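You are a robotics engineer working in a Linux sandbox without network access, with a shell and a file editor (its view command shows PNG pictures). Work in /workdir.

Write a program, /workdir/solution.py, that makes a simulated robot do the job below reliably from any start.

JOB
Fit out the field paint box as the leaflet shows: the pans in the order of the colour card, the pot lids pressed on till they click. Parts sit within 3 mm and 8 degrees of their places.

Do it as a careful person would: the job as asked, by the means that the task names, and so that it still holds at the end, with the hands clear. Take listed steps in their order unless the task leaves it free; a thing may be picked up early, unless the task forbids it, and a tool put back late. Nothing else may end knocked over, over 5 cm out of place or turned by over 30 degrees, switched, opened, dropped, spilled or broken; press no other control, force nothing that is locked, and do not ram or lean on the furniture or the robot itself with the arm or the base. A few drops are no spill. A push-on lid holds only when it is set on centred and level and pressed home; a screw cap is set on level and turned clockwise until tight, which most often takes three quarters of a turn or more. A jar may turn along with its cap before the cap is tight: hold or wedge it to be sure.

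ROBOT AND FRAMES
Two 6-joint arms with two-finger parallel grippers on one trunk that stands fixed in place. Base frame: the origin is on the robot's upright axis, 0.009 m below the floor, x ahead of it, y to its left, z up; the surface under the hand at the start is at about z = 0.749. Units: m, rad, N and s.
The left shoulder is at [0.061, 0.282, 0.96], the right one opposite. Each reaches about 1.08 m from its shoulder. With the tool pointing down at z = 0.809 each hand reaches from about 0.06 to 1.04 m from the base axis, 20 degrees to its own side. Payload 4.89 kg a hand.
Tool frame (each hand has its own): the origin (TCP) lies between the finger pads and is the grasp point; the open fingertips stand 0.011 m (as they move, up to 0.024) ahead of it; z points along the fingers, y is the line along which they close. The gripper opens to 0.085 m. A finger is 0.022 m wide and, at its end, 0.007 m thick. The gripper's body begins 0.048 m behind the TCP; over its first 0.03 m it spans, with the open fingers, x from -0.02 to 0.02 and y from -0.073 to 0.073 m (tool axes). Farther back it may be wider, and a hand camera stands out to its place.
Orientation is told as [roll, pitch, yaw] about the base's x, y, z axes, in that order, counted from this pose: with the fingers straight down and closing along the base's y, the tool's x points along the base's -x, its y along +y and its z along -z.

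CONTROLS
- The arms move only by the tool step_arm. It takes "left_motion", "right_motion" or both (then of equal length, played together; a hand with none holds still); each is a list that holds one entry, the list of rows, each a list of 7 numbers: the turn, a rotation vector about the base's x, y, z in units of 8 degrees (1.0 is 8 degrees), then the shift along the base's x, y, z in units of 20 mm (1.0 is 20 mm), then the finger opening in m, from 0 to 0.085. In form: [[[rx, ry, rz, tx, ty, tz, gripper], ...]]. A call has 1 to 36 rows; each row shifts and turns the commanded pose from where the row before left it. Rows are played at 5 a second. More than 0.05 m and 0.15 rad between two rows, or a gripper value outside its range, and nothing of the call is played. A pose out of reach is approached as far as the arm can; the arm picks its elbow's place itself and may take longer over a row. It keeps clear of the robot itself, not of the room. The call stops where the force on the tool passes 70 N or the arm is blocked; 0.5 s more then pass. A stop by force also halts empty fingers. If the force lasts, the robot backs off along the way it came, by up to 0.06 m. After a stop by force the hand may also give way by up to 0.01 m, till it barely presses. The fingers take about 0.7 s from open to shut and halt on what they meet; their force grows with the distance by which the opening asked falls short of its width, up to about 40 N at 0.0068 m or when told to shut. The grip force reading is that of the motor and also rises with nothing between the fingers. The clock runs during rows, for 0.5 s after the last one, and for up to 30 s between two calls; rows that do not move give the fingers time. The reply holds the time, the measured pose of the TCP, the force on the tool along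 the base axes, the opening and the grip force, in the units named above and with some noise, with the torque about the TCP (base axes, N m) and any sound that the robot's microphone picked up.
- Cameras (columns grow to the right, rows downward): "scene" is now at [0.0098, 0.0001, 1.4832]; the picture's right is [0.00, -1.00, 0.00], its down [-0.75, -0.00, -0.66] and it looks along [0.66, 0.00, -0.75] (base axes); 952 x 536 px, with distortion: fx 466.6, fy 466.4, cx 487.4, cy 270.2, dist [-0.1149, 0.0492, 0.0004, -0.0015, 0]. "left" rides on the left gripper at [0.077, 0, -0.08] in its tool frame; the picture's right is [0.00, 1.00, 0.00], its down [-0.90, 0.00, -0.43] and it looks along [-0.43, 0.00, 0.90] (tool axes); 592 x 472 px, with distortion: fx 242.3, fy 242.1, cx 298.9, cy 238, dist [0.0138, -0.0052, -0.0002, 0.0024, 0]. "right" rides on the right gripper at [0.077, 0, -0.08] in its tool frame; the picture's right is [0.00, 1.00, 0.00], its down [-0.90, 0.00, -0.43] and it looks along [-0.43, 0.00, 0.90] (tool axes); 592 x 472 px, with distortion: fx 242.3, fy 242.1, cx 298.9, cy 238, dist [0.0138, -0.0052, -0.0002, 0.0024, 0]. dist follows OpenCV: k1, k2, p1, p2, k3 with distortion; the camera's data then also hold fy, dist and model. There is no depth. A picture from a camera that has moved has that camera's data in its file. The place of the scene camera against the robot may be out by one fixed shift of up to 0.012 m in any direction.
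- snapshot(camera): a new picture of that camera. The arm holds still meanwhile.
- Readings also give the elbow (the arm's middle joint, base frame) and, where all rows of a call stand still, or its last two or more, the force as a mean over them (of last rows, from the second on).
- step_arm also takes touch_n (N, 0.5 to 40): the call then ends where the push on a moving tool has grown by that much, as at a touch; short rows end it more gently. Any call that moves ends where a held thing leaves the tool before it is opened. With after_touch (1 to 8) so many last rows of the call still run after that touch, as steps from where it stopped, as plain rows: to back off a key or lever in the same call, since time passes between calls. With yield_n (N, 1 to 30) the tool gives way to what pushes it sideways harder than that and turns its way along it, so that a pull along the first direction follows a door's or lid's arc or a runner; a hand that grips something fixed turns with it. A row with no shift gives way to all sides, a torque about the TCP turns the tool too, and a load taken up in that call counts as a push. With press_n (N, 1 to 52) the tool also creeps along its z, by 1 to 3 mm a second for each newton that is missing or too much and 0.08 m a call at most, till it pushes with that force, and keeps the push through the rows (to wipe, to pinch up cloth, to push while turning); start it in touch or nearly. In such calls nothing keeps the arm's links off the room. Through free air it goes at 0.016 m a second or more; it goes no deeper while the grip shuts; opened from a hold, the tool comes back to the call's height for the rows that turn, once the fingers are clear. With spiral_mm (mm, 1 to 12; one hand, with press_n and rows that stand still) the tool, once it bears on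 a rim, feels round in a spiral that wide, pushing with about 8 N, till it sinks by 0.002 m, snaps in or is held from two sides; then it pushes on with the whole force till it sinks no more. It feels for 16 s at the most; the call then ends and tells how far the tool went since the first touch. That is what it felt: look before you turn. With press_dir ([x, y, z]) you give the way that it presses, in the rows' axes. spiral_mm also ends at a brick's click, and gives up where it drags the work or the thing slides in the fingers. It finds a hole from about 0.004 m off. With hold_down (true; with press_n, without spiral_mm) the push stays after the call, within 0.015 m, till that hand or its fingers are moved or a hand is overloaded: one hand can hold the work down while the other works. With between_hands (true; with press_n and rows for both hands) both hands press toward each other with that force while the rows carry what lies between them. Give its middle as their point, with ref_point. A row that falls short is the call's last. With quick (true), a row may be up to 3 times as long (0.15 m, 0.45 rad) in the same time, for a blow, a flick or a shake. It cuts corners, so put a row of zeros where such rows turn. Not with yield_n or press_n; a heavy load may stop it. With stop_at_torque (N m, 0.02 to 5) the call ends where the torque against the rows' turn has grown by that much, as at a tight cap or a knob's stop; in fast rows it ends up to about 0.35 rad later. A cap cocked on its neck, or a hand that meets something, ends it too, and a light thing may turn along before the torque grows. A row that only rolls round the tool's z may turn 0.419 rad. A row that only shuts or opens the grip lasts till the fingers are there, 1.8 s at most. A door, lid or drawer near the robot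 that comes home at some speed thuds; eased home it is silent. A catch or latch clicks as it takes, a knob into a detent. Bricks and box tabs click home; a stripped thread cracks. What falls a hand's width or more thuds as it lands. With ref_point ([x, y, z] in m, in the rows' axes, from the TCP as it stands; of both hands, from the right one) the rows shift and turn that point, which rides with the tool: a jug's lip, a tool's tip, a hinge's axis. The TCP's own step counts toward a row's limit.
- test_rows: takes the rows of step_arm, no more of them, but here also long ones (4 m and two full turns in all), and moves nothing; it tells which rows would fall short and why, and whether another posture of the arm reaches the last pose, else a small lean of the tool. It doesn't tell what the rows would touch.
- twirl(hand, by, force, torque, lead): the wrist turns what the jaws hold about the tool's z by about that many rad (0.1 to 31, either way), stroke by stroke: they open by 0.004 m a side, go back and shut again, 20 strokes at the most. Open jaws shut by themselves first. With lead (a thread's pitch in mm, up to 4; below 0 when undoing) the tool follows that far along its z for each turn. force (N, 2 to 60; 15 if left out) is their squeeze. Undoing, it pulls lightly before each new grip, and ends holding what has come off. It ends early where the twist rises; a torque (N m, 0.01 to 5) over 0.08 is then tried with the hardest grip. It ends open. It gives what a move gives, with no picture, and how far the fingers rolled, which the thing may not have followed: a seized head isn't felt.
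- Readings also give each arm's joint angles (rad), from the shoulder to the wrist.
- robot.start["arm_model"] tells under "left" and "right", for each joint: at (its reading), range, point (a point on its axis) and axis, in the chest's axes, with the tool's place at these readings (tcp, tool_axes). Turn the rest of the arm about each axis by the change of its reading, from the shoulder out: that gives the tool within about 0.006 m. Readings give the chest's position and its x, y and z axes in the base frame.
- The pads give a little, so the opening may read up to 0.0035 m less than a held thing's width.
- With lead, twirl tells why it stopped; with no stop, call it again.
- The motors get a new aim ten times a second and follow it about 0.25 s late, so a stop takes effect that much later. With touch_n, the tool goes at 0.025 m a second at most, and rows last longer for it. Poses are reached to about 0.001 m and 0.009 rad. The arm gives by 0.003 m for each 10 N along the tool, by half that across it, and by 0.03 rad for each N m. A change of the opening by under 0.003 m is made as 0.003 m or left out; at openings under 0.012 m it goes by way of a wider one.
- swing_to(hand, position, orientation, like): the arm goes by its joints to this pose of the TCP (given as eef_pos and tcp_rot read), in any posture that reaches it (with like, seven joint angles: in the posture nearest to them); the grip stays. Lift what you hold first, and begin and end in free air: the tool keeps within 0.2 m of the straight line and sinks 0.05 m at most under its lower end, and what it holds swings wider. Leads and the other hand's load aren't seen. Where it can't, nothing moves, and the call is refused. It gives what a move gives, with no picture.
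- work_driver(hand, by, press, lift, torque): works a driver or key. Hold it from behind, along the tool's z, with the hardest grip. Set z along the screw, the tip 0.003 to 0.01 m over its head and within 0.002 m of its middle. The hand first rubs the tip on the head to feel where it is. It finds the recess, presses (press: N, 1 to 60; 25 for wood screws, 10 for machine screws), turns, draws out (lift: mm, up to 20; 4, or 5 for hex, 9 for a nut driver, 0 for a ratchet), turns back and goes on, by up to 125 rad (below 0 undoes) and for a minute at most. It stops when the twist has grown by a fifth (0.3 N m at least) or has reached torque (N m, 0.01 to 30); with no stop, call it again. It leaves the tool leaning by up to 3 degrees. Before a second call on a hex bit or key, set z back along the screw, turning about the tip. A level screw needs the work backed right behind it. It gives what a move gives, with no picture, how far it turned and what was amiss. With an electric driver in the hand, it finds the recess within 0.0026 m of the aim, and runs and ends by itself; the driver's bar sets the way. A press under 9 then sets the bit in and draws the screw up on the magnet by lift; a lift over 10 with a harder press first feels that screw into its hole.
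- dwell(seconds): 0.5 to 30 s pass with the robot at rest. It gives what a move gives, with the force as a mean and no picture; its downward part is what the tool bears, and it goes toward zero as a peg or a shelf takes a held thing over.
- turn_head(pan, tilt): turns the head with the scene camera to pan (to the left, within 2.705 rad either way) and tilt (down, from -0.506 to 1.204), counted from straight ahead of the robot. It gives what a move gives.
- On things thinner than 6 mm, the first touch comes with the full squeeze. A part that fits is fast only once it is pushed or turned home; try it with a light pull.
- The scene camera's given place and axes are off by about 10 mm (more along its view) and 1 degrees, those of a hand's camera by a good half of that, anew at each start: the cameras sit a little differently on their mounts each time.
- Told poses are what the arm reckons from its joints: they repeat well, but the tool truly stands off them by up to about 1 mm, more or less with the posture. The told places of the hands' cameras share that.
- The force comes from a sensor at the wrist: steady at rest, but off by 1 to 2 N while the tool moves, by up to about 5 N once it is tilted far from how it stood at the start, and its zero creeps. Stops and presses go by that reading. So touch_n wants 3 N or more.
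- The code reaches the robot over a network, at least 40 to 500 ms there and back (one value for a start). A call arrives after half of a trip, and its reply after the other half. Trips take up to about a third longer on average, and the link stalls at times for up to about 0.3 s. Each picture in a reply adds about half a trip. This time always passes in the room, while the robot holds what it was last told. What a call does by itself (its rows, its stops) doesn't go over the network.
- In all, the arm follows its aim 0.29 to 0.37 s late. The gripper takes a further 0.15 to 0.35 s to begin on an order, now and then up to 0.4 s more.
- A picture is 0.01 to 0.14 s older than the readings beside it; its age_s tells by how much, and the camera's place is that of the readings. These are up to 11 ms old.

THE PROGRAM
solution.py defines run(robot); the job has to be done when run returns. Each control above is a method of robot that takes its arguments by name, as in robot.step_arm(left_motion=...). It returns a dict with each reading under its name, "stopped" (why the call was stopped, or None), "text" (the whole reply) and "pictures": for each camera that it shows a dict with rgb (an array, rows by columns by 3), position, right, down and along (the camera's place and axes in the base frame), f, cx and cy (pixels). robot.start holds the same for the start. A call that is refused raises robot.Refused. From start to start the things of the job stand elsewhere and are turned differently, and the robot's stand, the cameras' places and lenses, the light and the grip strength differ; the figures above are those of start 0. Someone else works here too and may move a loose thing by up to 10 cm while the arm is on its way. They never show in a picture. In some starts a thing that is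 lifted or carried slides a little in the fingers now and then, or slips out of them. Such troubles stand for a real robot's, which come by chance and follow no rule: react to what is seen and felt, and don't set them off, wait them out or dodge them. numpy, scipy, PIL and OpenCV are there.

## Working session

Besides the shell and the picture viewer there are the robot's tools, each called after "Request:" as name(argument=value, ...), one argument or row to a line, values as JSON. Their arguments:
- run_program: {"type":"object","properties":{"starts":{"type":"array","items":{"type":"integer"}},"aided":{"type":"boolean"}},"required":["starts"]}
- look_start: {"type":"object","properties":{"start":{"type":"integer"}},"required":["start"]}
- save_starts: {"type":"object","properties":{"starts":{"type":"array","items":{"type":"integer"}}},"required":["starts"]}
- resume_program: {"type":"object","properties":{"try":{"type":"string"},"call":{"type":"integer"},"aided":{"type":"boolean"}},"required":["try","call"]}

Start 0 reads:
t: 0.0
left_eef_pos: [0.6254, 0.2912, 1.0935]
left_tcp_rot: [0.0, 0.0, 0.0]
left_contact_force: [0.0, 0.0, 0.0]
left_wrist_torque: [0.0, 0.0, 0.0]
left_gripper_width: 0.0853
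left_gripper_force: 0.1
left_joint angles: [-0.009, 0.176, 0.0, 1.504, 1.681, 1.571, -0.009]
left_elbow: [0.1341, 0.414, 1.378]
right_eef_pos: [0.6563, -0.1842, 1.0574]
right_tcp_rot: [0.0, 0.0, 0.0]
right_contact_force: [0.0, 0.0, 0.0]
right_wrist_torque: [0.0, 0.0, 0.0]
right_gripper_width: 0.0853
right_gripper_force: 0.0
right_joint angles: [0.166, 0.335, 0.0, 1.395, 1.73, 1.571, 0.166]
right_elbow: [0.1971, -0.39, 1.361]
chest position: [0.0002, -0.0002, 0.9598]
chest axes: [[1.0, -0.0001, 0.0], [0.0001, 1.0, 0.0], [0.0, 0.0, 1.0]]
head pan, tilt: [0.002, 0.853]
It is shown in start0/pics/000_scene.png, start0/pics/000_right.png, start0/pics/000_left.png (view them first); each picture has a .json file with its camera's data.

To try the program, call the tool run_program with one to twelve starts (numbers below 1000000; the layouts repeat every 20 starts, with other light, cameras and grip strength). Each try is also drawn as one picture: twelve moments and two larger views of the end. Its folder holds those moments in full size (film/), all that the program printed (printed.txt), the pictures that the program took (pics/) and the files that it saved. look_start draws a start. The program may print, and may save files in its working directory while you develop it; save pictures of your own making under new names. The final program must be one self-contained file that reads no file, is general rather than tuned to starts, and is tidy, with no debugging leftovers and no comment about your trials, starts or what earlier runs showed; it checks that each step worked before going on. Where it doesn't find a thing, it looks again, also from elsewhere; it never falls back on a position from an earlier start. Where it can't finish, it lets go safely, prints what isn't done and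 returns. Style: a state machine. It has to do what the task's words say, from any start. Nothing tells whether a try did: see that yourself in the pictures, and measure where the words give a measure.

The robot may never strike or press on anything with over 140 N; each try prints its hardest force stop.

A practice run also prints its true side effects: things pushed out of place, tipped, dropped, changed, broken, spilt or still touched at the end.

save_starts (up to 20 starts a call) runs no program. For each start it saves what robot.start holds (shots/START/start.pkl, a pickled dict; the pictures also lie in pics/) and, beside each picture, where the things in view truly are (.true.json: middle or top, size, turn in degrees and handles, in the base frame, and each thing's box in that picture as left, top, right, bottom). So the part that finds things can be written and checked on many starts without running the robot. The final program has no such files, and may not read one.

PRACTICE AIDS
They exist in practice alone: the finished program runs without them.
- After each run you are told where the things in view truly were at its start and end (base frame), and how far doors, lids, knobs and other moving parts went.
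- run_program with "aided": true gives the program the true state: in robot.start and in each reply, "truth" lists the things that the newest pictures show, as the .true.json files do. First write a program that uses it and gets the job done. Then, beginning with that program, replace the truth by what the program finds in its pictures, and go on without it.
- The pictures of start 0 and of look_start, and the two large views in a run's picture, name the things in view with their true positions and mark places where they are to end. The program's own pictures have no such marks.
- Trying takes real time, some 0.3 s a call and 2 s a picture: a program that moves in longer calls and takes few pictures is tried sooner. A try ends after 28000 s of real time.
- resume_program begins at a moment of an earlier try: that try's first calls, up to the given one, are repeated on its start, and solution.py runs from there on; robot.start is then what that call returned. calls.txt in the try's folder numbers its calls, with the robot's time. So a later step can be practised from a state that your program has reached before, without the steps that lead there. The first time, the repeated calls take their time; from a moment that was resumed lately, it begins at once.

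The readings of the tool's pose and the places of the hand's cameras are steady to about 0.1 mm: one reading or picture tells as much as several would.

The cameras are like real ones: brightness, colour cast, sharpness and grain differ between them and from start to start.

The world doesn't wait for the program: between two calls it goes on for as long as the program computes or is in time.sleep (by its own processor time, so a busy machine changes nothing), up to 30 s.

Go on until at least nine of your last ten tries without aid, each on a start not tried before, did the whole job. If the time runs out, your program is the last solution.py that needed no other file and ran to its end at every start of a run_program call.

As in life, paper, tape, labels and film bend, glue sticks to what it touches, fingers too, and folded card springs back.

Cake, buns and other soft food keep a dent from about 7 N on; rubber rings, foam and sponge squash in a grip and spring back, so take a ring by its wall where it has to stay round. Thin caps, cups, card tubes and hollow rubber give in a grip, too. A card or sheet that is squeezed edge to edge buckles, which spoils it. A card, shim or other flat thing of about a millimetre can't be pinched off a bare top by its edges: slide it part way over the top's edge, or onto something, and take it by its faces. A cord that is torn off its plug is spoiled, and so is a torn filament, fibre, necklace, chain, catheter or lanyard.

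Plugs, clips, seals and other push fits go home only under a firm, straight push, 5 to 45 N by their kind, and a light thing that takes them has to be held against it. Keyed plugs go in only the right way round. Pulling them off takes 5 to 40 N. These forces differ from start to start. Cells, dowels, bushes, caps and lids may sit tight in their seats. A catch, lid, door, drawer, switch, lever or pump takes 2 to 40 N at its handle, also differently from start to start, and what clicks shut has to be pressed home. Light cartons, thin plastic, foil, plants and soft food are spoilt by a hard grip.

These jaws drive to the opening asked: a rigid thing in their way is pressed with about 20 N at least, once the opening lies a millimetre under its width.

```bash
cd /workdir; ls -laR . | head -50; cat start0/pics/*.json; nproc; python3 -c "import cv2, numpy, scipy; print(cv2.__version__, numpy.__version__, scipy.__version__)"
```

```text
.:
total 16
drwxr-xr-x  4 agent agent 4096 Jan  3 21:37 .
drwxr-xr-x 22 root  root  4096 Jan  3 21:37 ..
drwxr-xr-x  2 agent agent 4096 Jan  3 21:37 pics
drwxr-xr-x  3 agent agent 4096 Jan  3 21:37 start0

./pics:
total 8
drwxr-xr-x 2 agent agent 4096 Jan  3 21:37 .
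drwxr-xr-x 4 agent agent 4096 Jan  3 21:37 ..

./start0:
total 12
drwxr-xr-x 3 agent agent 4096 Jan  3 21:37 .
drwxr-xr-x 4 agent agent 4096 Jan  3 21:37 ..
drwxr-xr-x 2 agent agent 4096 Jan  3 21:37 pics

./start0/pics:
total 1508
drwxr-xr-x 2 agent agent   4096 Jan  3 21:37 .
drwxr-xr-x 3 agent agent   4096 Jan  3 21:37 ..
-rw-r--r-- 1 agent agent    273 Jan  1  1970 000_left.json
-rw-r--r-- 1 agent agent 342579 Jan  1  1970 000_left.png
-rw-r--r-- 1 agent agent    274 Jan  1  1970 000_right.json
-rw-r--r-- 1 agent agent 433079 Jan  1  1970 000_right.png
-rw-r--r-- 1 agent agent    273 Jan  1  1970 000_scene.json
-rw-r--r-- 1 agent agent 741833 Jan  1  1970 000_scene.png
{"position": [0.5487, 0.292, 1.1736], "right": [0.0002, 1.0, 0.0007], "down": [0.9023, -0.0005, 0.4311], "along": [0.4311, 0.0007, -0.9023], "f": 242.3, "cx": 298.9, "cy": 238.0, "fy": 242.1, "dist": [0.0138, -0.0052, -0.0002, 0.0024, 0], "model": "radial", "age_s": 0.039}{"position": [0.5803, -0.1839, 1.1371], "right": [-0.0001, 1.0, 0.0008], "down": [0.9024, -0.0003, 0.431], "along": [0.431, 0.0008, -0.9024], "f": 242.3, "cx": 298.9, "cy": 238.0, "fy": 242.1, "dist": [0.0138, -0.0052, -0.0002, 0.0024, 0], "model": "radial", "age_s": 0.033}{"position": [0.0098, 0.0001, 1.4832], "right": [0.0015, -1.0, 0.0], "down": [-0.7538, -0.0011, -0.6572], "along": [0.6572, 0.001, -0.7538], "f": 466.6, "cx": 487.4, "cy": 270.2, "fy": 466.4, "dist": [-0.1149, 0.0492, 0.0004, -0.0015, 0], "model": "radial", "age_s": 0.038}2
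4.12.0 2.3.5 1.16.1
```

View /workdir/start0/pics/000_scene.png

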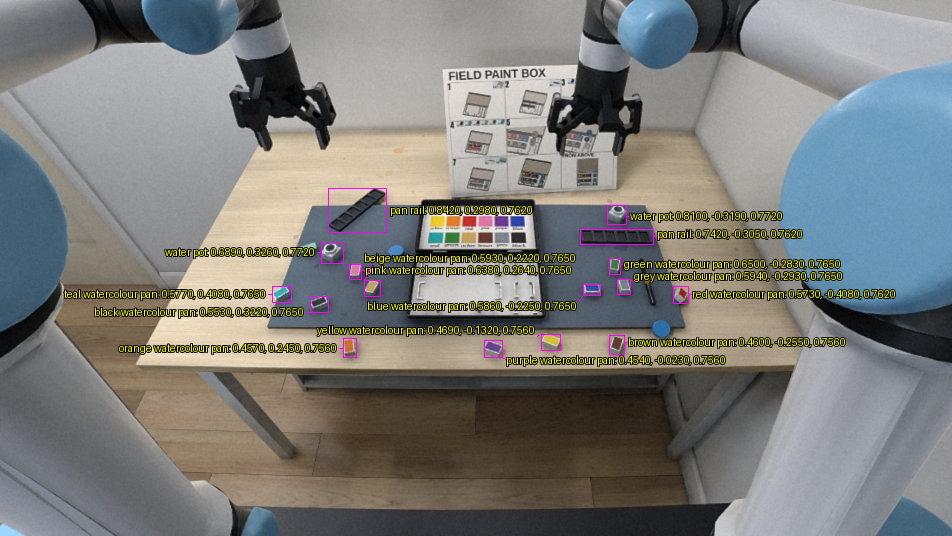

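View /workdir/start0/pics/000_right.png

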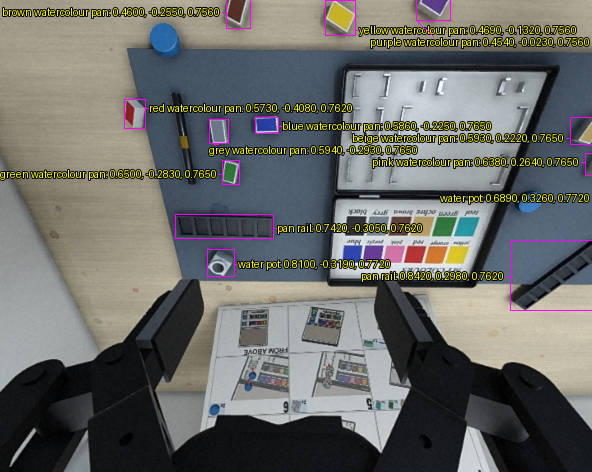

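View /workdir/start0/pics/000_left.png

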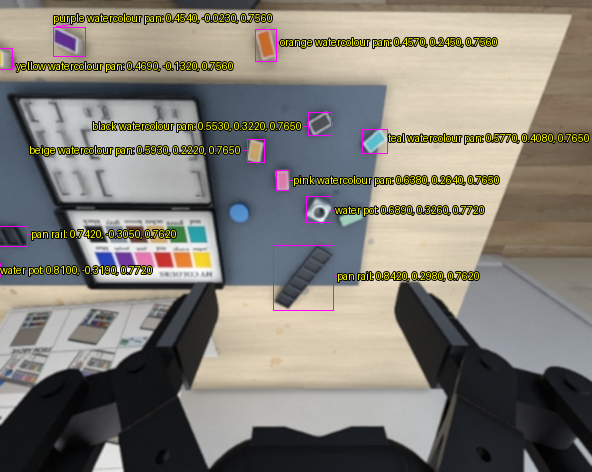

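Request:
save_starts(
  starts=[0,1,2,3,4,5,6,7,8,9,10,11,12,13,14,15,16,17,18,19],
)

```text
shots/0: start.pkl, pics/000_scene.true.json, pics/000_right.true.json, pics/000_left.true.json
shots/1: start.pkl, pics/000_scene.true.json, pics/000_right.true.json, pics/000_left.true.json
shots/2: start.pkl, pics/000_scene.true.json, pics/000_right.true.json, pics/000_left.true.json
shots/3: start.pkl, pics/000_scene.true.json, pics/000_right.true.json, pics/000_left.true.json
shots/4: start.pkl, pics/000_scene.true.json, pics/000_right.true.json, pics/000_left.true.json
shots/5: start.pkl, pics/000_scene.true.json, pics/000_right.true.json, pics/000_left.true.json
shots/6: start.pkl, pics/000_scene.true.json, pics/000_right.true.json, pics/000_left.true.json
shots/7: start.pkl, pics/000_scene.true.json, pics/000_right.true.json, pics/000_left.true.json
shots/8: start.pkl, pics/000_scene.true.json, pics/000_right.true.json, pics/000_left.true.json
shots/9: start.pkl, pics/000_scene.true.json, pics/000_right.true.json, pics/000_left.true.json
shots/10: start.pkl, pics/000_scene.true.json, pics/000_right.true.json, pics/000_left.true.json
shots/11: start.pkl, pics/000_scene.true.json, pics/000_right.true.json, pics/000_left.true.json
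shots/12: start.pkl, pics/000_scene.true.json, pics/000_right.true.json, pics/000_left.true.json
shots/13: start.pkl, pics/000_scene.true.json, pics/000_right.true.json, pics/000_left.true.json
shots/14: start.pkl, pics/000_scene.true.json, pics/000_right.true.json, pics/000_left.true.json
shots/15: start.pkl, pics/000_scene.true.json, pics/000_right.true.json, pics/000_left.true.json
shots/16: start.pkl, pics/000_scene.true.json, pics/000_right.true.json, pics/000_left.true.json
shots/17: start.pkl, pics/000_scene.true.json, pics/000_right.true.json, pics/000_left.true.json
shots/18: start.pkl, pics/000_scene.true.json, pics/000_right.true.json, pics/000_left.true.json
shots/19: start.pkl, pics/000_scene.true.json, pics/000_right.true.json, pics/000_left.true.json
```

Request:
look_start(
  start=1,
)

```text
t: 0.0
left_eef_pos: [0.6374, 0.34, 1.0529]
left_tcp_rot: [0.0, -0.001, 0.0]
left_contact_force: [0.0, 0.0, 0.0]
left_wrist_torque: [0.0, 0.0, 0.0]
left_gripper_width: 0.0853
left_gripper_force: 0.0
left_joint angles: [-0.094, 0.199, 0.0, 1.583, 1.782, 1.571, -0.094]
left_elbow: [0.144, 0.421, 1.377]
right_eef_pos: [0.5966, -0.2264, 0.9951]
right_tcp_rot: [0.0, 0.002, -0.002]
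right_contact_force: [0.0, 0.0, 0.0]
right_wrist_torque: [0.0, 0.0, 0.0]
right_gripper_width: 0.0853
right_gripper_force: 0.2
right_joint angles: [0.11, 0.209, 0.0, 1.723, 1.929, 1.571, 0.11]
right_elbow: [0.147, -0.403, 1.376]
chest position: [-0.0001, -0.0, 0.9601]
chest axes: [[1.0, 0.0, 0.0], [0.0, 1.0, 0.0], [0.0, 0.0, 1.0]]
head pan, tilt: [-0.185, 0.946]
pictures: runs/002_start1/pics/000_scene.png, runs/002_start1/pics/000_right.png, runs/002_start1/pics/000_left.png
```

```bash
cd /workdir; ls -R shots/0 runs; cat shots/0/pics/000_scene.true.json; python3 -c "
import pickle
d=pickle.load(open('shots/0/start.pkl','rb'))
for k,v in d.items():
    if k=='pictures':
        for c,p in v.items(): print(c,{a:(b if a!='rgb' else b.shape) for a,b in p.items()})
    else: print(k,repr(v))
"
```

```text
runs:
002_start1

runs/002_start1:
pics

runs/002_start1/pics:
000_left.json
000_left.png
000_right.json
000_right.png
000_scene.json
000_scene.png

shots/0:
pics
start.pkl

shots/0/pics:
000_left.json
000_left.png
000_left.true.json
000_right.json
000_right.png
000_right.true.json
000_scene.json
000_scene.png
000_scene.true.json
{"time_s": 0.0, "things": [{"name": "pan rail", "centre": [0.842, 0.298, 0.762], "size": [0.16, 0.037, 0.008], "yaw": -33.0, "tilt": 0, "foot_top_z": [0.758, 0.766], "box": [328, 188, 386, 232]}, {"name": "pan rail", "centre": [0.742, -0.305, 0.762], "size": [0.16, 0.037, 0.008], "yaw": 89.0, "tilt": 0, "foot_top_z": [0.758, 0.766], "box": [580, 229, 653, 244]}, {"name": "yellow watercolour pan", "centre": [0.469, -0.132, 0.756], "size": [0.019, 0.03, 0.014], "yaw": 154.0, "tilt": 0, "foot_top_z": [0.749, 0.763], "box": [541, 334, 560, 350]}, {"name": "orange watercolour pan", "centre": [0.457, 0.245, 0.756], "size": [0.019, 0.03, 0.014], "yaw":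 105.0, "tilt": 0, "foot_top_z": [0.749, 0.763], "box": [343, 338, 356, 357]}, {"name": "red watercolour pan", "centre": [0.573, -0.408, 0.762], "size": [0.019, 0.03, 0.014], "yaw": -128.0, "tilt": 28, "foot_top_z": [0.748, 0.776], "box": [673, 286, 688, 303]}, {"name": "pink watercolour pan", "centre": [0.638, 0.264, 0.765], "size": [0.019, 0.03, 0.014], "yaw": 92.0, "tilt": 0, "foot_top_z": [0.758, 0.772], "box": [349, 264, 361, 279]}, {"name": "purple watercolour pan", "centre": [0.454, -0.023, 0.756], "size": [0.019, 0.03, 0.014], "yaw": -24.0, "tilt": 0, "foot_top_z": [0.749, 0.763], "box": [484, 340, 502, 357]}, {"name": "blue watercolour pan", "centre": [0.586, -0.225, 0.765], "size": [0.019, 0.03, 0.014], "yaw": -178.0, "tilt": 0, "foot_top_z": [0.758, 0.772], "box": [583, 284, 600, 295]}, {"name": "teal watercolour pan", "centre": [0.577, 0.408, 0.765], "size": [0.019, 0.03, 0.014], "yaw": -138.0, "tilt": 0, "foot_top_z": [0.758, 0.772], "box": [272, 286, 291, 302]}, {"name": "green watercolour pan", "centre": [0.65, -0.283, 0.765], "size": [0.019, 0.03, 0.014], "yaw": 74.0, "tilt": 0, "foot_top_z": [0.758, 0.772], "box": [609, 258, 620, 274]}, {"name": "beige watercolour pan", "centre": [0.593, 0.222, 0.765], "size": [0.019, 0.03, 0.014], "yaw": -105.0, "tilt": 0, "foot_top_z": [0.758, 0.772], "box": [364, 280, 380, 296]}, {"name": "brown watercolour pan", "centre": [0.46, -0.255, 0.756], "size": [0.019, 0.03, 0.014], "yaw": -114.0, "tilt": 0, "foot_top_z": [0.749, 0.763], "box": [609, 335, 624, 354]}, {"name": "grey watercolour pan", "centre": [0.594, -0.293, 0.765], "size": [0.019, 0.03, 0.014], "yaw": -89.0, "tilt": 0, "foot_top_z": [0.758, 0.772], "box": [617, 279, 630, 294]}, {"name": "black watercolour pan", "centre": [0.553, 0.322, 0.765], "size": [0.019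, 0.03, 0.014], "yaw": 29.0, "tilt": 0, "foot_top_z": [0.758, 0.772], "box": [310, 296, 328, 312]}, {"name": "water pot", "centre": [0.689, 0.326, 0.772], "size": [0.032, 0.032, 0.028], "yaw": -28.0, "tilt": 0, "foot_top_z": [0.758, 0.786], "box": [321, 243, 343, 263]}, {"name": "water pot", "centre": [0.81, -0.319, 0.772], "size": [0.032, 0.032, 0.028], "yaw": 55.0, "tilt": 0, "foot_top_z": [0.758, 0.786], "box": [607, 205, 626, 224]}]}stopped None
text 't: 0.0\nleft_eef_pos: [0.6254, 0.2912, 1.0935]\nleft_tcp_rot: [0.0, 0.0, 0.0]\nleft_contact_force: [0.0, 0.0, 0.0]\nleft_wrist_torque: [0.0, 0.0, 0.0]\nleft_gripper_width: 0.0853\nleft_gripper_force: 0.1\nleft_joint angles: [-0.009, 0.176, 0.0, 1.504, 1.681, 1.571, -0.009]\nleft_elbow: [0.1341, 0.414, 1.378]\nright_eef_pos: [0.6563, -0.1842, 1.0574]\nright_tcp_rot: [0.0, 0.0, 0.0]\nright_contact_force: [0.0, 0.0, 0.0]\nright_wrist_torque: [0.0, 0.0, 0.0]\nright_gripper_width: 0.0853\nright_gripper_force: 0.0\nright_joint angles: [0.166, 0.335, 0.0, 1.395, 1.73, 1.571, 0.166]\nright_elbow: [0.1971, -0.39, 1.361]\nchest position: [0.0002, -0.0002, 0.9598]\nchest axes: [[1.0, -0.0001, 0.0], [0.0001, 1.0, 0.0], [0.0, 0.0, 1.0]]\nhead pan, tilt: [0.002, 0.853]'
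t 0.0
left_eef_pos [0.6254, 0.2912, 1.0935]
left_tcp_rot [0.0, 0.0, 0.0]
left_contact_force [0.0, 0.0, 0.0]
left_wrist_torque [0.0, 0.0, 0.0]
left_gripper_width 0.0853
left_gripper_force 0.1
left_joint angles [-0.009, 0.176, 0.0, 1.504, 1.681, 1.571, -0.009]
left_elbow [0.1341, 0.414, 1.378]
right_eef_pos [0.6563, -0.1842, 1.0574]
right_tcp_rot [0.0, 0.0, 0.0]
right_contact_force [0.0, 0.0, 0.0]
right_wrist_torque [0.0, 0.0, 0.0]
right_gripper_width 0.0853
right_gripper_force 0.0
right_joint angles [0.166, 0.335, 0.0, 1.395, 1.73, 1.571, 0.166]
right_elbow [0.1971, -0.39, 1.361]
chest position [0.0002, -0.0002, 0.9598]
chest axes [[1.0, -0.0001, 0.0], [0.0001, 1.0, 0.0], [0.0, 0.0, 1.0]]
head pan, tilt [0.002, 0.853]
scene {'position': array([9.8000e-03, 1.0000e-04, 1.4832e+00]), 'right': array([ 0.0015, -1.    ,  0.    ]), 'down': array([-0.7538, -0.0011, -0.6572]), 'along': array([ 0.6572,  0.001 , -0.7538]), 'f': 466.6, 'cx': 487.4, 'cy': 270.2, 'fy': 466.4, 'dist': array([-0.1149,  0.0492,  0.0004, -0.0015,  0.    ]), 'model': 'radial', 'age_s': 0.038, 'rgb': (536, 952, 3)}
right {'position': array([ 0.5803, -0.1839,  1.1371]), 'right': array([-1.e-04,  1.e+00,  8.e-04]), 'down': array([ 9.024e-01, -3.000e-04,  4.310e-01]), 'along': array([ 4.310e-01,  8.000e-04, -9.024e-01]), 'f': 242.3, 'cx': 298.9, 'cy': 238.0, 'fy': 242.1, 'dist': array([ 0.0138, -0.0052, -0.0002,  0.0024,  0.    ]), 'model': 'radial', 'age_s': 0.033, 'rgb': (472, 592, 3)}
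left {'position': array([0.5487, 0.292 , 1.1736]), 'right': array([2.e-04, 1.e+00, 7.e-04]), 'down': array([ 9.023e-01, -5.000e-04,  4.311e-01]), 'along': array([ 4.311e-01,  7.000e-04, -9.023e-01]), 'f': 242.3, 'cx': 298.9, 'cy': 238.0, 'fy': 242.1, 'dist': array([ 0.0138, -0.0052, -0.0002,  0.0024,  0.    ]), 'model': 'radial', 'age_s': 0.039, 'rgb': (472, 592, 3)}
arm_model {'left': {'at': [-0.0096, 0.17575, 0.0, 1.50482, 1.68128, 1.5708, -0.00942], 'range': [[-2.96706, 2.96706], [-1.65806, 1.95477], [0.0, 0.0], [0.03491, 2.86234], [-1.15192, 4.76475], [-2.96706, 2.96706], [-3.05433, 3.05433]], 'point': [[0.06, 0.42, 0.0], [0.0613, 0.282, 0.0], [0.0613, 0.282, 0.0], [0.1343, 0.4137, 0.4185], [0.524, 0.4174, 0.3755], [0.5252, 0.2904, 0.3755], [0.6253, 0.2914, 0.2756]], 'axis': [[0.0, 0.0, -1.0], [-0.0095, 1.0, 0.0], [0.0, 0.0, 0.0], [-0.0095, 1.0, 0.0], [0.0095, -1.0, 0.0], [1.0, 0.0095, 0.0007], [-0.0007, 0.0001, 1.0]], 'slides': [False, False, False, False, False, False, False], 'tcp': [0.6254, 0.2914, 0.1335], 'tool_axes': [[-1.0, -0.0001, -0.0007], [-0.0001, 1.0, -0.0001], [0.0007, -0.0001, -1.0]]}, 'right': {'at': [0.16581, 0.3351, 0.0, 1.39469, 1.73032, 1.57062, 0.16598], 'range': [[-2.96706, 2.96706], [-1.65806, 1.95477], [0.0, 0.0], [0.03491, 2.86234], [-1.15192, 4.76475], [-2.96706, 2.96706], [-3.05433, 3.05433]], 'point': [[0.06, -0.42, 0.0], [0.0372, -0.2839, 0.0], [0.0372, -0.2839, 0.0], [0.1967, -0.39, 0.4014], [0.5785, -0.3261, 0.3393], [0.5575, -0.2009, 0.3393], [0.6562, -0.1843, 0.2393]], 'axis': [[0.0, 0.0, 1.0], [-0.1651, 0.9863, 0.0], [0.0, 0.0, 0.0], [-0.1651, 0.9863, 0.0], [0.1651, -0.9863, 0.0], [-0.9863, -0.1651, -0.0005], [0.0004, 0.0002, -1.0]], 'slides': [False, False, False, False, False, False, False], 'tcp': [0.6562, -0.1843, 0.0973], 'tool_axes':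 [[-1.0, 0.0, -0.0004], [0.0, 1.0, 0.0002], [0.0004, 0.0002, -1.0]]}}
```

View /workdir/runs/002_start1/pics/000_scene.png

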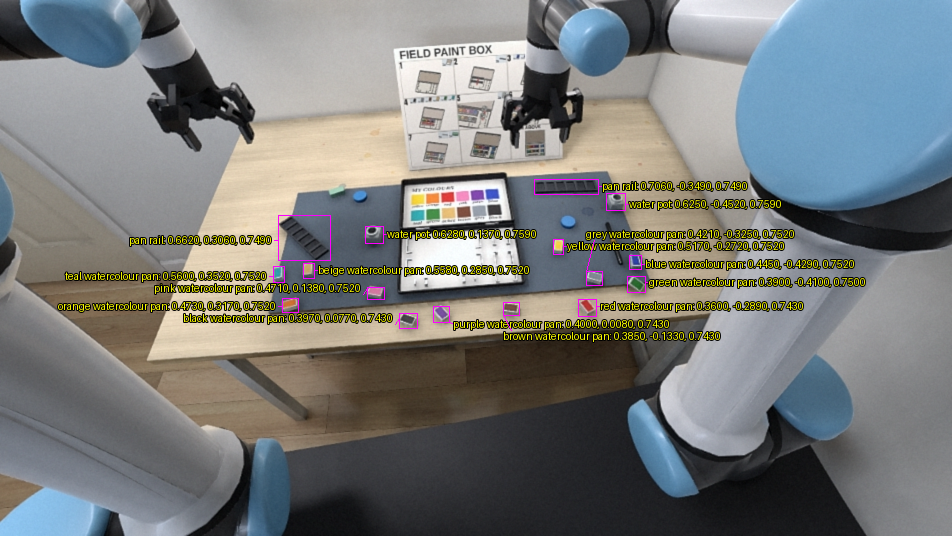

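```bash
cd /workdir; mkdir -p tmp; python3 -c "
import pickle,cv2,numpy as np,json
ims=[]
for s in range(20):
    d=pickle.load(open(f'shots/{s}/start.pkl','rb'))
    im=d['pictures']['scene']['rgb'][30:430,150:800,::-1].copy()
    cv2.putText(im,str(s),(5,25),0,0.9,(0,0,255),2)
    ims.append(im)
    names={}
    for c in ['scene','left','right']:
        t=json.load(open(f'shots/{s}/pics/000_{c}.true.json'))
        for th in t['things']: names[(th['name'],tuple(th['centre']))]=th
    P=np.array([k[1] for k in names])
    print(s,len(names),d['head pan, tilt'],d['left_eef_pos'],d['right_eef_pos'],P.min(0),P.max(0),[(k[0],v['tilt']) for k,v in names.items() if v['tilt']>0], sorted(set(v['foot_top_z'][0] for v in names.values())), set(tuple(v['size']) for v in names.values()))
for k in range(4):
    g=ims[k*6:k*6+6]
    while len(g)<6: g.append(g[0]*0)
    cv2.imwrite(f'tmp/m{k}.png',np.vstack([np.hstack(g[i:i+2]) for i in (0,2,4)]))
"
```

```text
0 16 [0.002, 0.853] [0.6254, 0.2912, 1.0935] [0.6563, -0.1842, 1.0574] [ 0.454 -0.408  0.756] [0.842 0.408 0.772] [('red watercolour pan', 28)] [0.748, 0.749, 0.758] {(0.032, 0.032, 0.028), (0.16, 0.037, 0.008), (0.019, 0.03, 0.014)}
1 16 [-0.185, 0.946] [0.6374, 0.34, 1.0529] [0.5966, -0.2264, 0.9951] [ 0.36  -0.452  0.743] [0.706 0.352 0.759] [('green watercolour pan', 32)] [0.736, 0.745] {(0.032, 0.032, 0.028), (0.16, 0.037, 0.008), (0.019, 0.03, 0.014)}
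2 16 [-0.086, 0.866] [0.5191, 0.2115, 1.0524] [0.6909, -0.3053, 1.0478] [ 0.414 -0.48   0.753] [0.829 0.276 0.769] [] [0.746, 0.755] {(0.032, 0.032, 0.028), (0.16, 0.037, 0.008), (0.019, 0.03, 0.014)}
3 16 [0.159, 1.002] [0.6078, 0.413, 1.0175] [0.5574, -0.0552, 0.9904] [ 0.264 -0.392  0.75 ] [0.72  0.436 0.766] [('brown watercolour pan', 30)] [0.742, 0.743, 0.752] {(0.032, 0.032, 0.028), (0.16, 0.037, 0.008), (0.019, 0.03, 0.014)}
4 16 [-0.187, 0.913] [0.5175, 0.2946, 0.9947] [0.5367, -0.1607, 1.0065] [ 0.395 -0.395  0.749] [0.823 0.364 0.765] [('blue watercolour pan', 17)] [0.741, 0.742, 0.751] {(0.032, 0.032, 0.028), (0.16, 0.037, 0.008), (0.019, 0.03, 0.014)}
5 16 [0.155, 0.995] [0.5233, 0.2989, 1.0808] [0.5572, -0.0609, 1.0653] [ 0.249 -0.312  0.757] [0.678 0.445 0.773] [('grey watercolour pan', 26), ('black watercolour pan', 19)] [0.749, 0.75, 0.759] {(0.032, 0.032, 0.028), (0.16, 0.037, 0.008), (0.019, 0.03, 0.014)}
6 16 [-0.162, 0.963] [0.6034, 0.2675, 0.9961] [0.5479, -0.1181, 1.0671] [ 0.319 -0.43   0.744] [0.727 0.327 0.76 ] [] [0.737, 0.746] {(0.032, 0.032, 0.028), (0.16, 0.037, 0.008), (0.019, 0.03, 0.014)}
7 16 [0.047, 0.885] [0.5265, 0.195, 1.0096] [0.606, -0.2377, 1.0578] [ 0.443 -0.349  0.737] [0.855 0.419 0.753] [('pink watercolour pan', 90), ('black watercolour pan', 24)] [0.73, 0.739] {(0.032, 0.032, 0.028), (0.16, 0.037, 0.008), (0.019, 0.03, 0.014)}
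8 16 [-0.068, 0.922] [0.7034, 0.3001, 1.0264] [0.5204, -0.2081, 1.0771] [ 0.376 -0.375  0.749] [0.749 0.36  0.765] [] [0.742, 0.751] {(0.032, 0.032, 0.028), (0.16, 0.037, 0.008), (0.019, 0.03, 0.014)}
9 16 [0.005, 0.848] [0.5325, 0.1756, 1.0522] [0.5778, -0.3142, 1.0159] [ 0.474 -0.447  0.74 ] [0.841 0.332 0.756] [('blue watercolour pan', 22), ('black watercolour pan', 90)] [0.733, 0.742] {(0.032, 0.032, 0.028), (0.16, 0.037, 0.008), (0.019, 0.03, 0.014)}
10 16 [0.016, 0.85] [0.5773, 0.196, 1.0985] [0.5178, -0.2133, 1.0857] [ 0.475 -0.374  0.752] [0.83  0.348 0.768] [] [0.745, 0.754] {(0.032, 0.032, 0.028), (0.16, 0.037, 0.008), (0.019, 0.03, 0.014)}
11 16 [0.037, 0.918] [0.5771, 0.3956, 1.0894] [0.5487, -0.1152, 1.039] [ 0.395 -0.338  0.756] [0.769 0.487 0.772] [('orange watercolour pan', 90), ('purple watercolour pan', 90)] [0.749, 0.758] {(0.032, 0.032, 0.028), (0.16, 0.037, 0.008), (0.019, 0.03, 0.014)}
12 16 [-0.052, 0.857] [0.5223, 0.2035, 1.0859] [0.5868, -0.3264, 1.0701] [ 0.433 -0.486  0.75 ] [0.867 0.359 0.766] [('purple watercolour pan', 90), ('blue watercolour pan', 32), ('green watercolour pan', 31), ('beige watercolour pan', 21)] [0.742, 0.743, 0.752] {(0.032, 0.032, 0.028), (0.16, 0.037, 0.008), (0.019, 0.03, 0.014)}
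13 16 [-0.134, 0.853] [0.5438, 0.1378, 1.0117] [0.6427, -0.3689, 1.0577] [ 0.466 -0.454  0.741] [0.87  0.32  0.757] [('beige watercolour pan', 90)] [0.734, 0.743] {(0.032, 0.032, 0.028), (0.16, 0.037, 0.008), (0.019, 0.03, 0.014)}
14 16 [-0.075, 0.942] [0.6916, 0.3447, 0.9846] [0.5498, -0.2587, 1.0442] [ 0.398 -0.347  0.743] [0.717 0.383 0.759] [('black watercolour pan', 90)] [0.736, 0.745] {(0.032, 0.032, 0.028), (0.16, 0.037, 0.008), (0.019, 0.03, 0.014)}
15 16 [0.026, 0.862] [0.6808, 0.411, 1.0471] [0.5914, -0.2107, 1.0667] [ 0.467 -0.354  0.742] [0.832 0.418 0.758] [] [0.735, 0.744] {(0.032, 0.032, 0.028), (0.16, 0.037, 0.008), (0.019, 0.03, 0.014)}
16 16 [-0.073, 0.862] [0.6837, 0.2722, 1.0433] [0.5434, -0.1359, 1.0279] [ 0.442 -0.401  0.752] [0.812 0.4   0.768] [('black watercolour pan', 29)] [0.744, 0.745, 0.754] {(0.032, 0.032, 0.028), (0.16, 0.037, 0.008), (0.019, 0.03, 0.014)}
17 16 [-0.091, 0.965] [0.6281, 0.3251, 1.0333] [0.621, -0.2149, 1.028] [ 0.33  -0.384  0.737] [0.733 0.394 0.753] [('yellow watercolour pan', 21), ('beige watercolour pan', 90)] [0.73, 0.739] {(0.032, 0.032, 0.028), (0.16, 0.037, 0.008), (0.019, 0.03, 0.014)}
18 16 [-0.002, 0.995] [0.4978, 0.3646, 1.0346] [0.5471, -0.1222, 1.0532] [ 0.287 -0.361  0.752] [0.702 0.445 0.768] [('yellow watercolour pan', 180), ('brown watercolour pan', 36), ('black watercolour pan', 19)] [0.744, 0.745, 0.754] {(0.032, 0.032, 0.028), (0.16, 0.037, 0.008), (0.019, 0.03, 0.014)}
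19 16 [-0.054, 0.983] [0.5501, 0.11, 1.0785] [0.6273, -0.4688, 0.9851] [ 0.301 -0.475  0.744] [0.729 0.284 0.76 ] [('teal watercolour pan', 18), ('green watercolour pan', 26)] [0.736, 0.737, 0.746] {(0.032, 0.032, 0.028), (0.16, 0.037, 0.008), (0.019, 0.03, 0.014)}
```

View /workdir/tmp/m0.png

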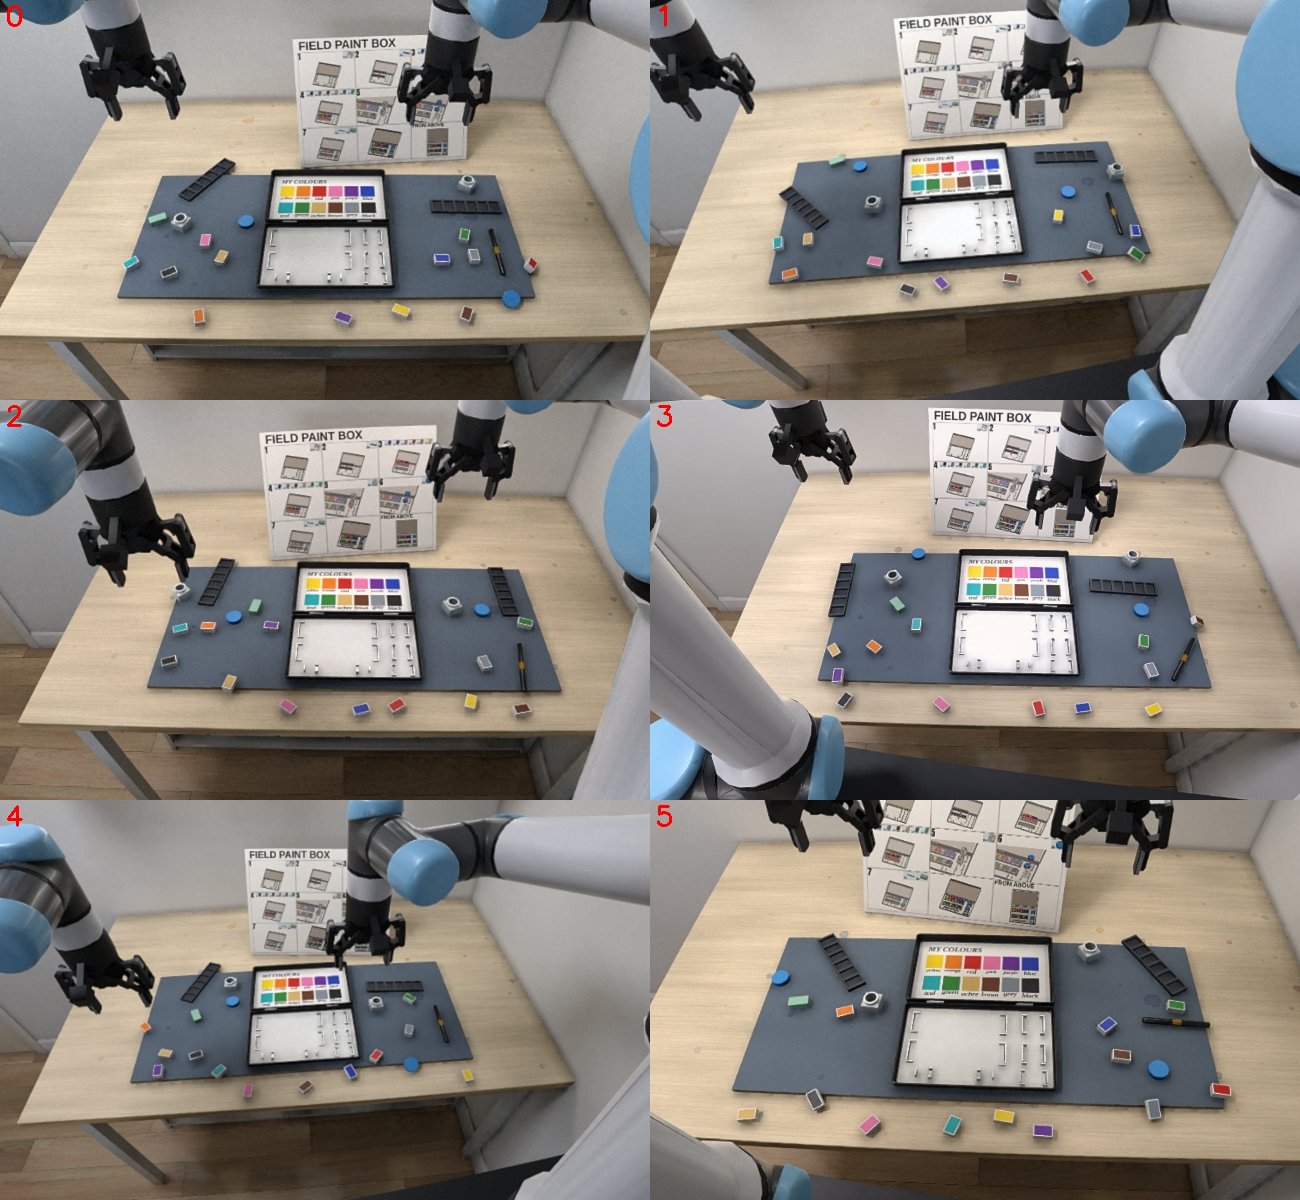

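View /workdir/tmp/m1.png

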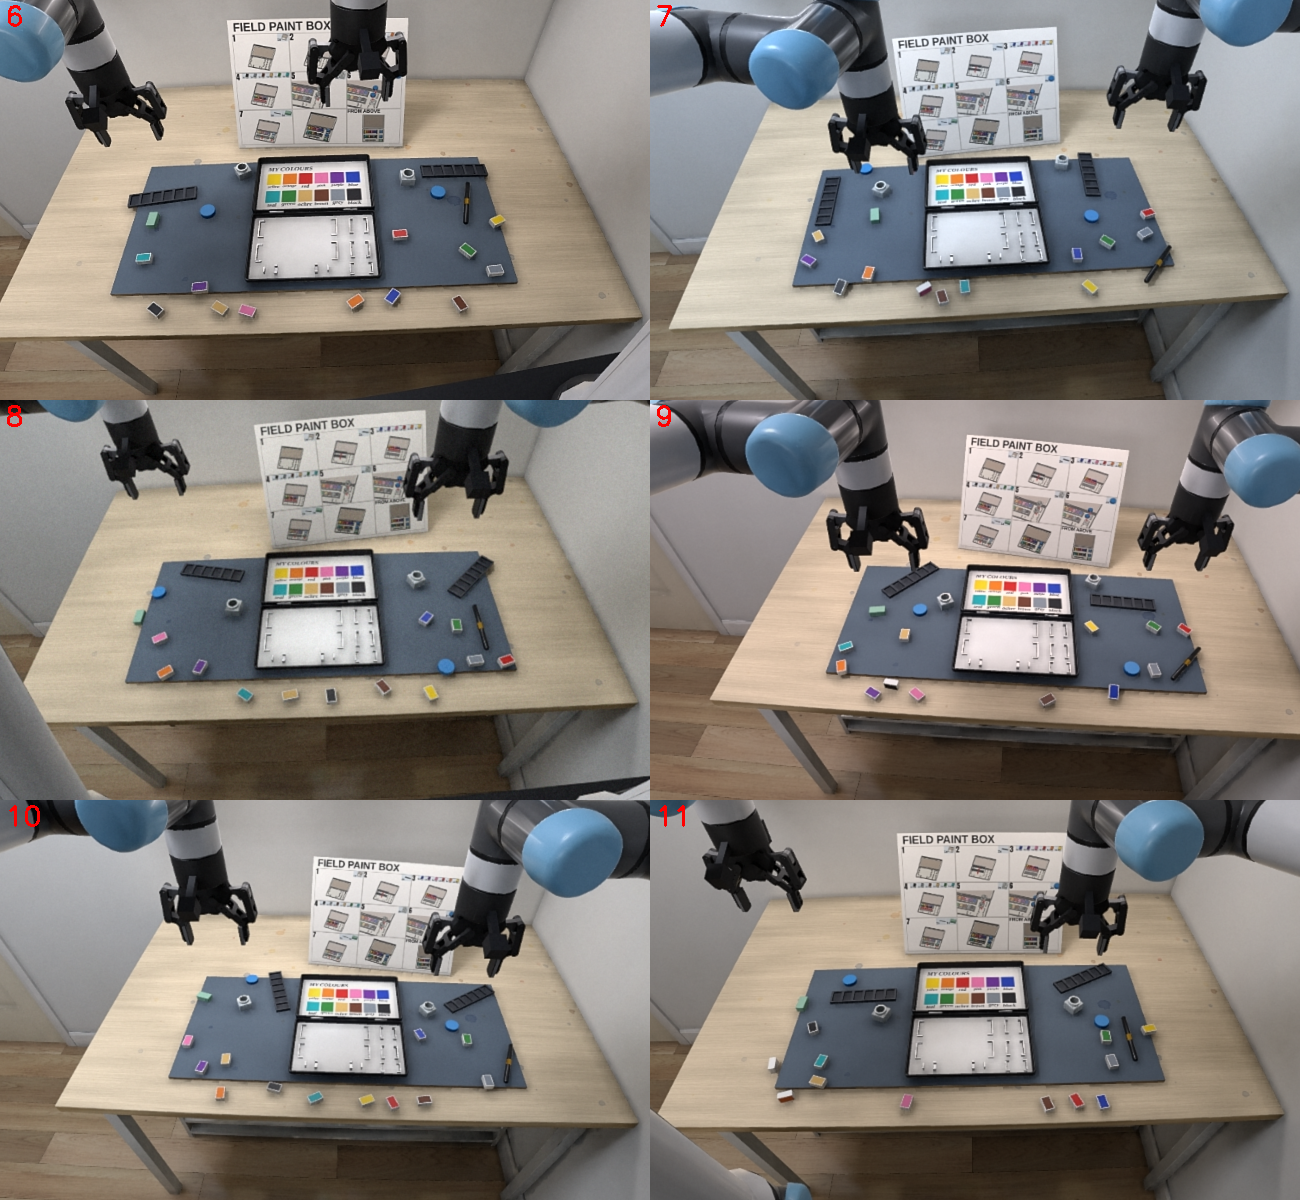

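View /workdir/tmp/m2.png

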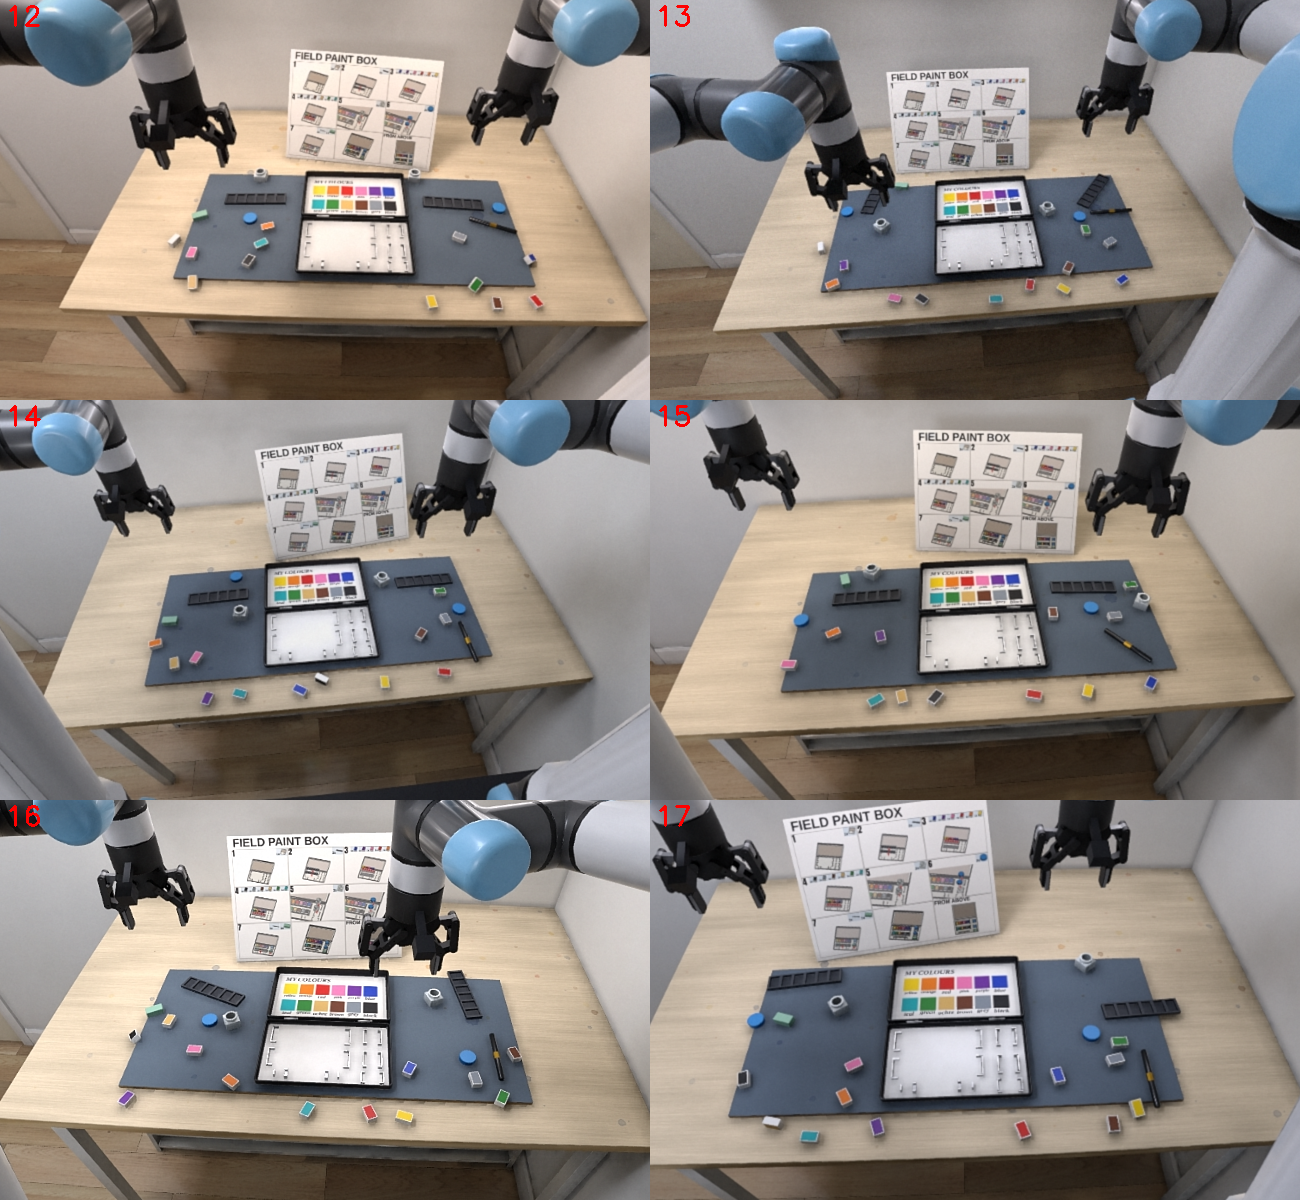

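```bash
cd /workdir; mkdir -p dev; cat > dev/xlib.py <<'EOF'
import numpy as np, cv2, pickle, os, time
from scipy.spatial.transform import Rotation as Rot
R0=np.diag([-1.,1,-1])
def rpy(r,p,y): return Rot.from_euler('xyz',[r,p,y]).as_matrix()@R0
CAMP=np.array([0.077,0,-0.08]); CAMA=np.array([-0.431,0,0.9023])
class X:
    def __init__(s,robot):
        s.r=robot; s.last=robot.start
        s.p={h:np.array(s.last[h+'_eef_pos']) for h in('left','right')}
        s.R={h:rpy(*s.last[h+'_tcp_rot']) for h in('left','right')}
        s.g={h:min(0.085,s.last[h+'_gripper_width']) for h in('left','right')}
        s.n=0
    def sync(s,h):
        s.p[h]=np.array(s.last[h+'_eef_pos']); s.R[h]=rpy(*s.last[h+'_tcp_rot'])
    def move(s,h,p=None,R=None,g=None,step=0.045,hold=0,**kw):
        s.sync(h)
        p=s.p[h] if p is None else np.array(p,float); R=s.R[h] if R is None else R
        if g is not None: s.g[h]=g
        d=p-s.p[h]; w=Rot.from_matrix(R@s.R[h].T).as_rotvec()
        n=int(max(1,np.ceil(np.linalg.norm(d)/step),np.ceil(np.linalg.norm(w)/0.14)))
        rows=[list(w/n/np.radians(8))+list(d/n/0.02)+[s.g[h]]]*n+[[0]*6+[s.g[h]]]*hold
        for i in range(0,len(rows),36):
            s.last=s.r.step_arm(**{h+'_motion':[rows[i:i+36]]},**kw)
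            if s.last['stopped']: break
        s.sync(h)
        l=s.last
        print('move',h,np.round(p,4),'->',l[h+'_eef_pos'],l[h+'_tcp_rot'],'F',l[h+'_contact_force'],'w',l[h+'_gripper_width'],l[h+'_gripper_force'],'t',l['t'],l['stopped'],list(l['pictures']) if 'pictures' in l else None)
        return l
    def look(s,h,target,R,dist):
        a=R@CAMA; c=np.array(target)-a*dist
        s.move(h,c-R@CAMP,R)
        return s.snap(h)
    def snap(s,c):
        l=s.r.snapshot(camera=c); s.last=l
        pickle.dump(l,open(f'snap{s.n:03d}.pkl','wb')); s.n+=1
        return l
EOF
cat > dev/x1.py <<'EOF'
def run(robot):
    print(os.getcwd(), [a for a in dir(robot) if not a.startswith('_')])
    x=X(robot)
    print(robot.start.get('truth'))
    x.move('left',[0.5,0.45,1.1])
    R=rpy(0,np.radians(-45),0)
    x.move('right',[0.6,-0.1,1.0],R)
    l=x.look('right',[0.93,-0.1,0.9],R,0.28); print(l['text']); print(l.keys())
    for z in (0.99,0.9,0.83):
        for y in (0.0,-0.1,-0.2):
            x.look('right',[0.93+(z-0.9)*0.25,y,z],R,0.18)
    x.move('right',[0.6,-0.1,1.0])
    R=rpy(0,np.radians(25.5),0)
    x.look('right',[0.61,0.0,0.76],R,0.25)
    x.look('right',[0.61,0.0,0.76],R,0.18)
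    R=rpy(0,0,0)
    x.look('right',[0.61,0.0,0.76],R,0.18)
    x.look('right',[0.61,-0.06,0.76],R,0.15)
    x.look('right',[0.61,0.06,0.76],R,0.15)
    x.move('right',[0.5,-0.45,1.1])
    l=x.snap('scene'); print(l.get('truth'))
EOF
cat dev/xlib.py dev/x1.py > solution.py
```

```text
(no output)
```

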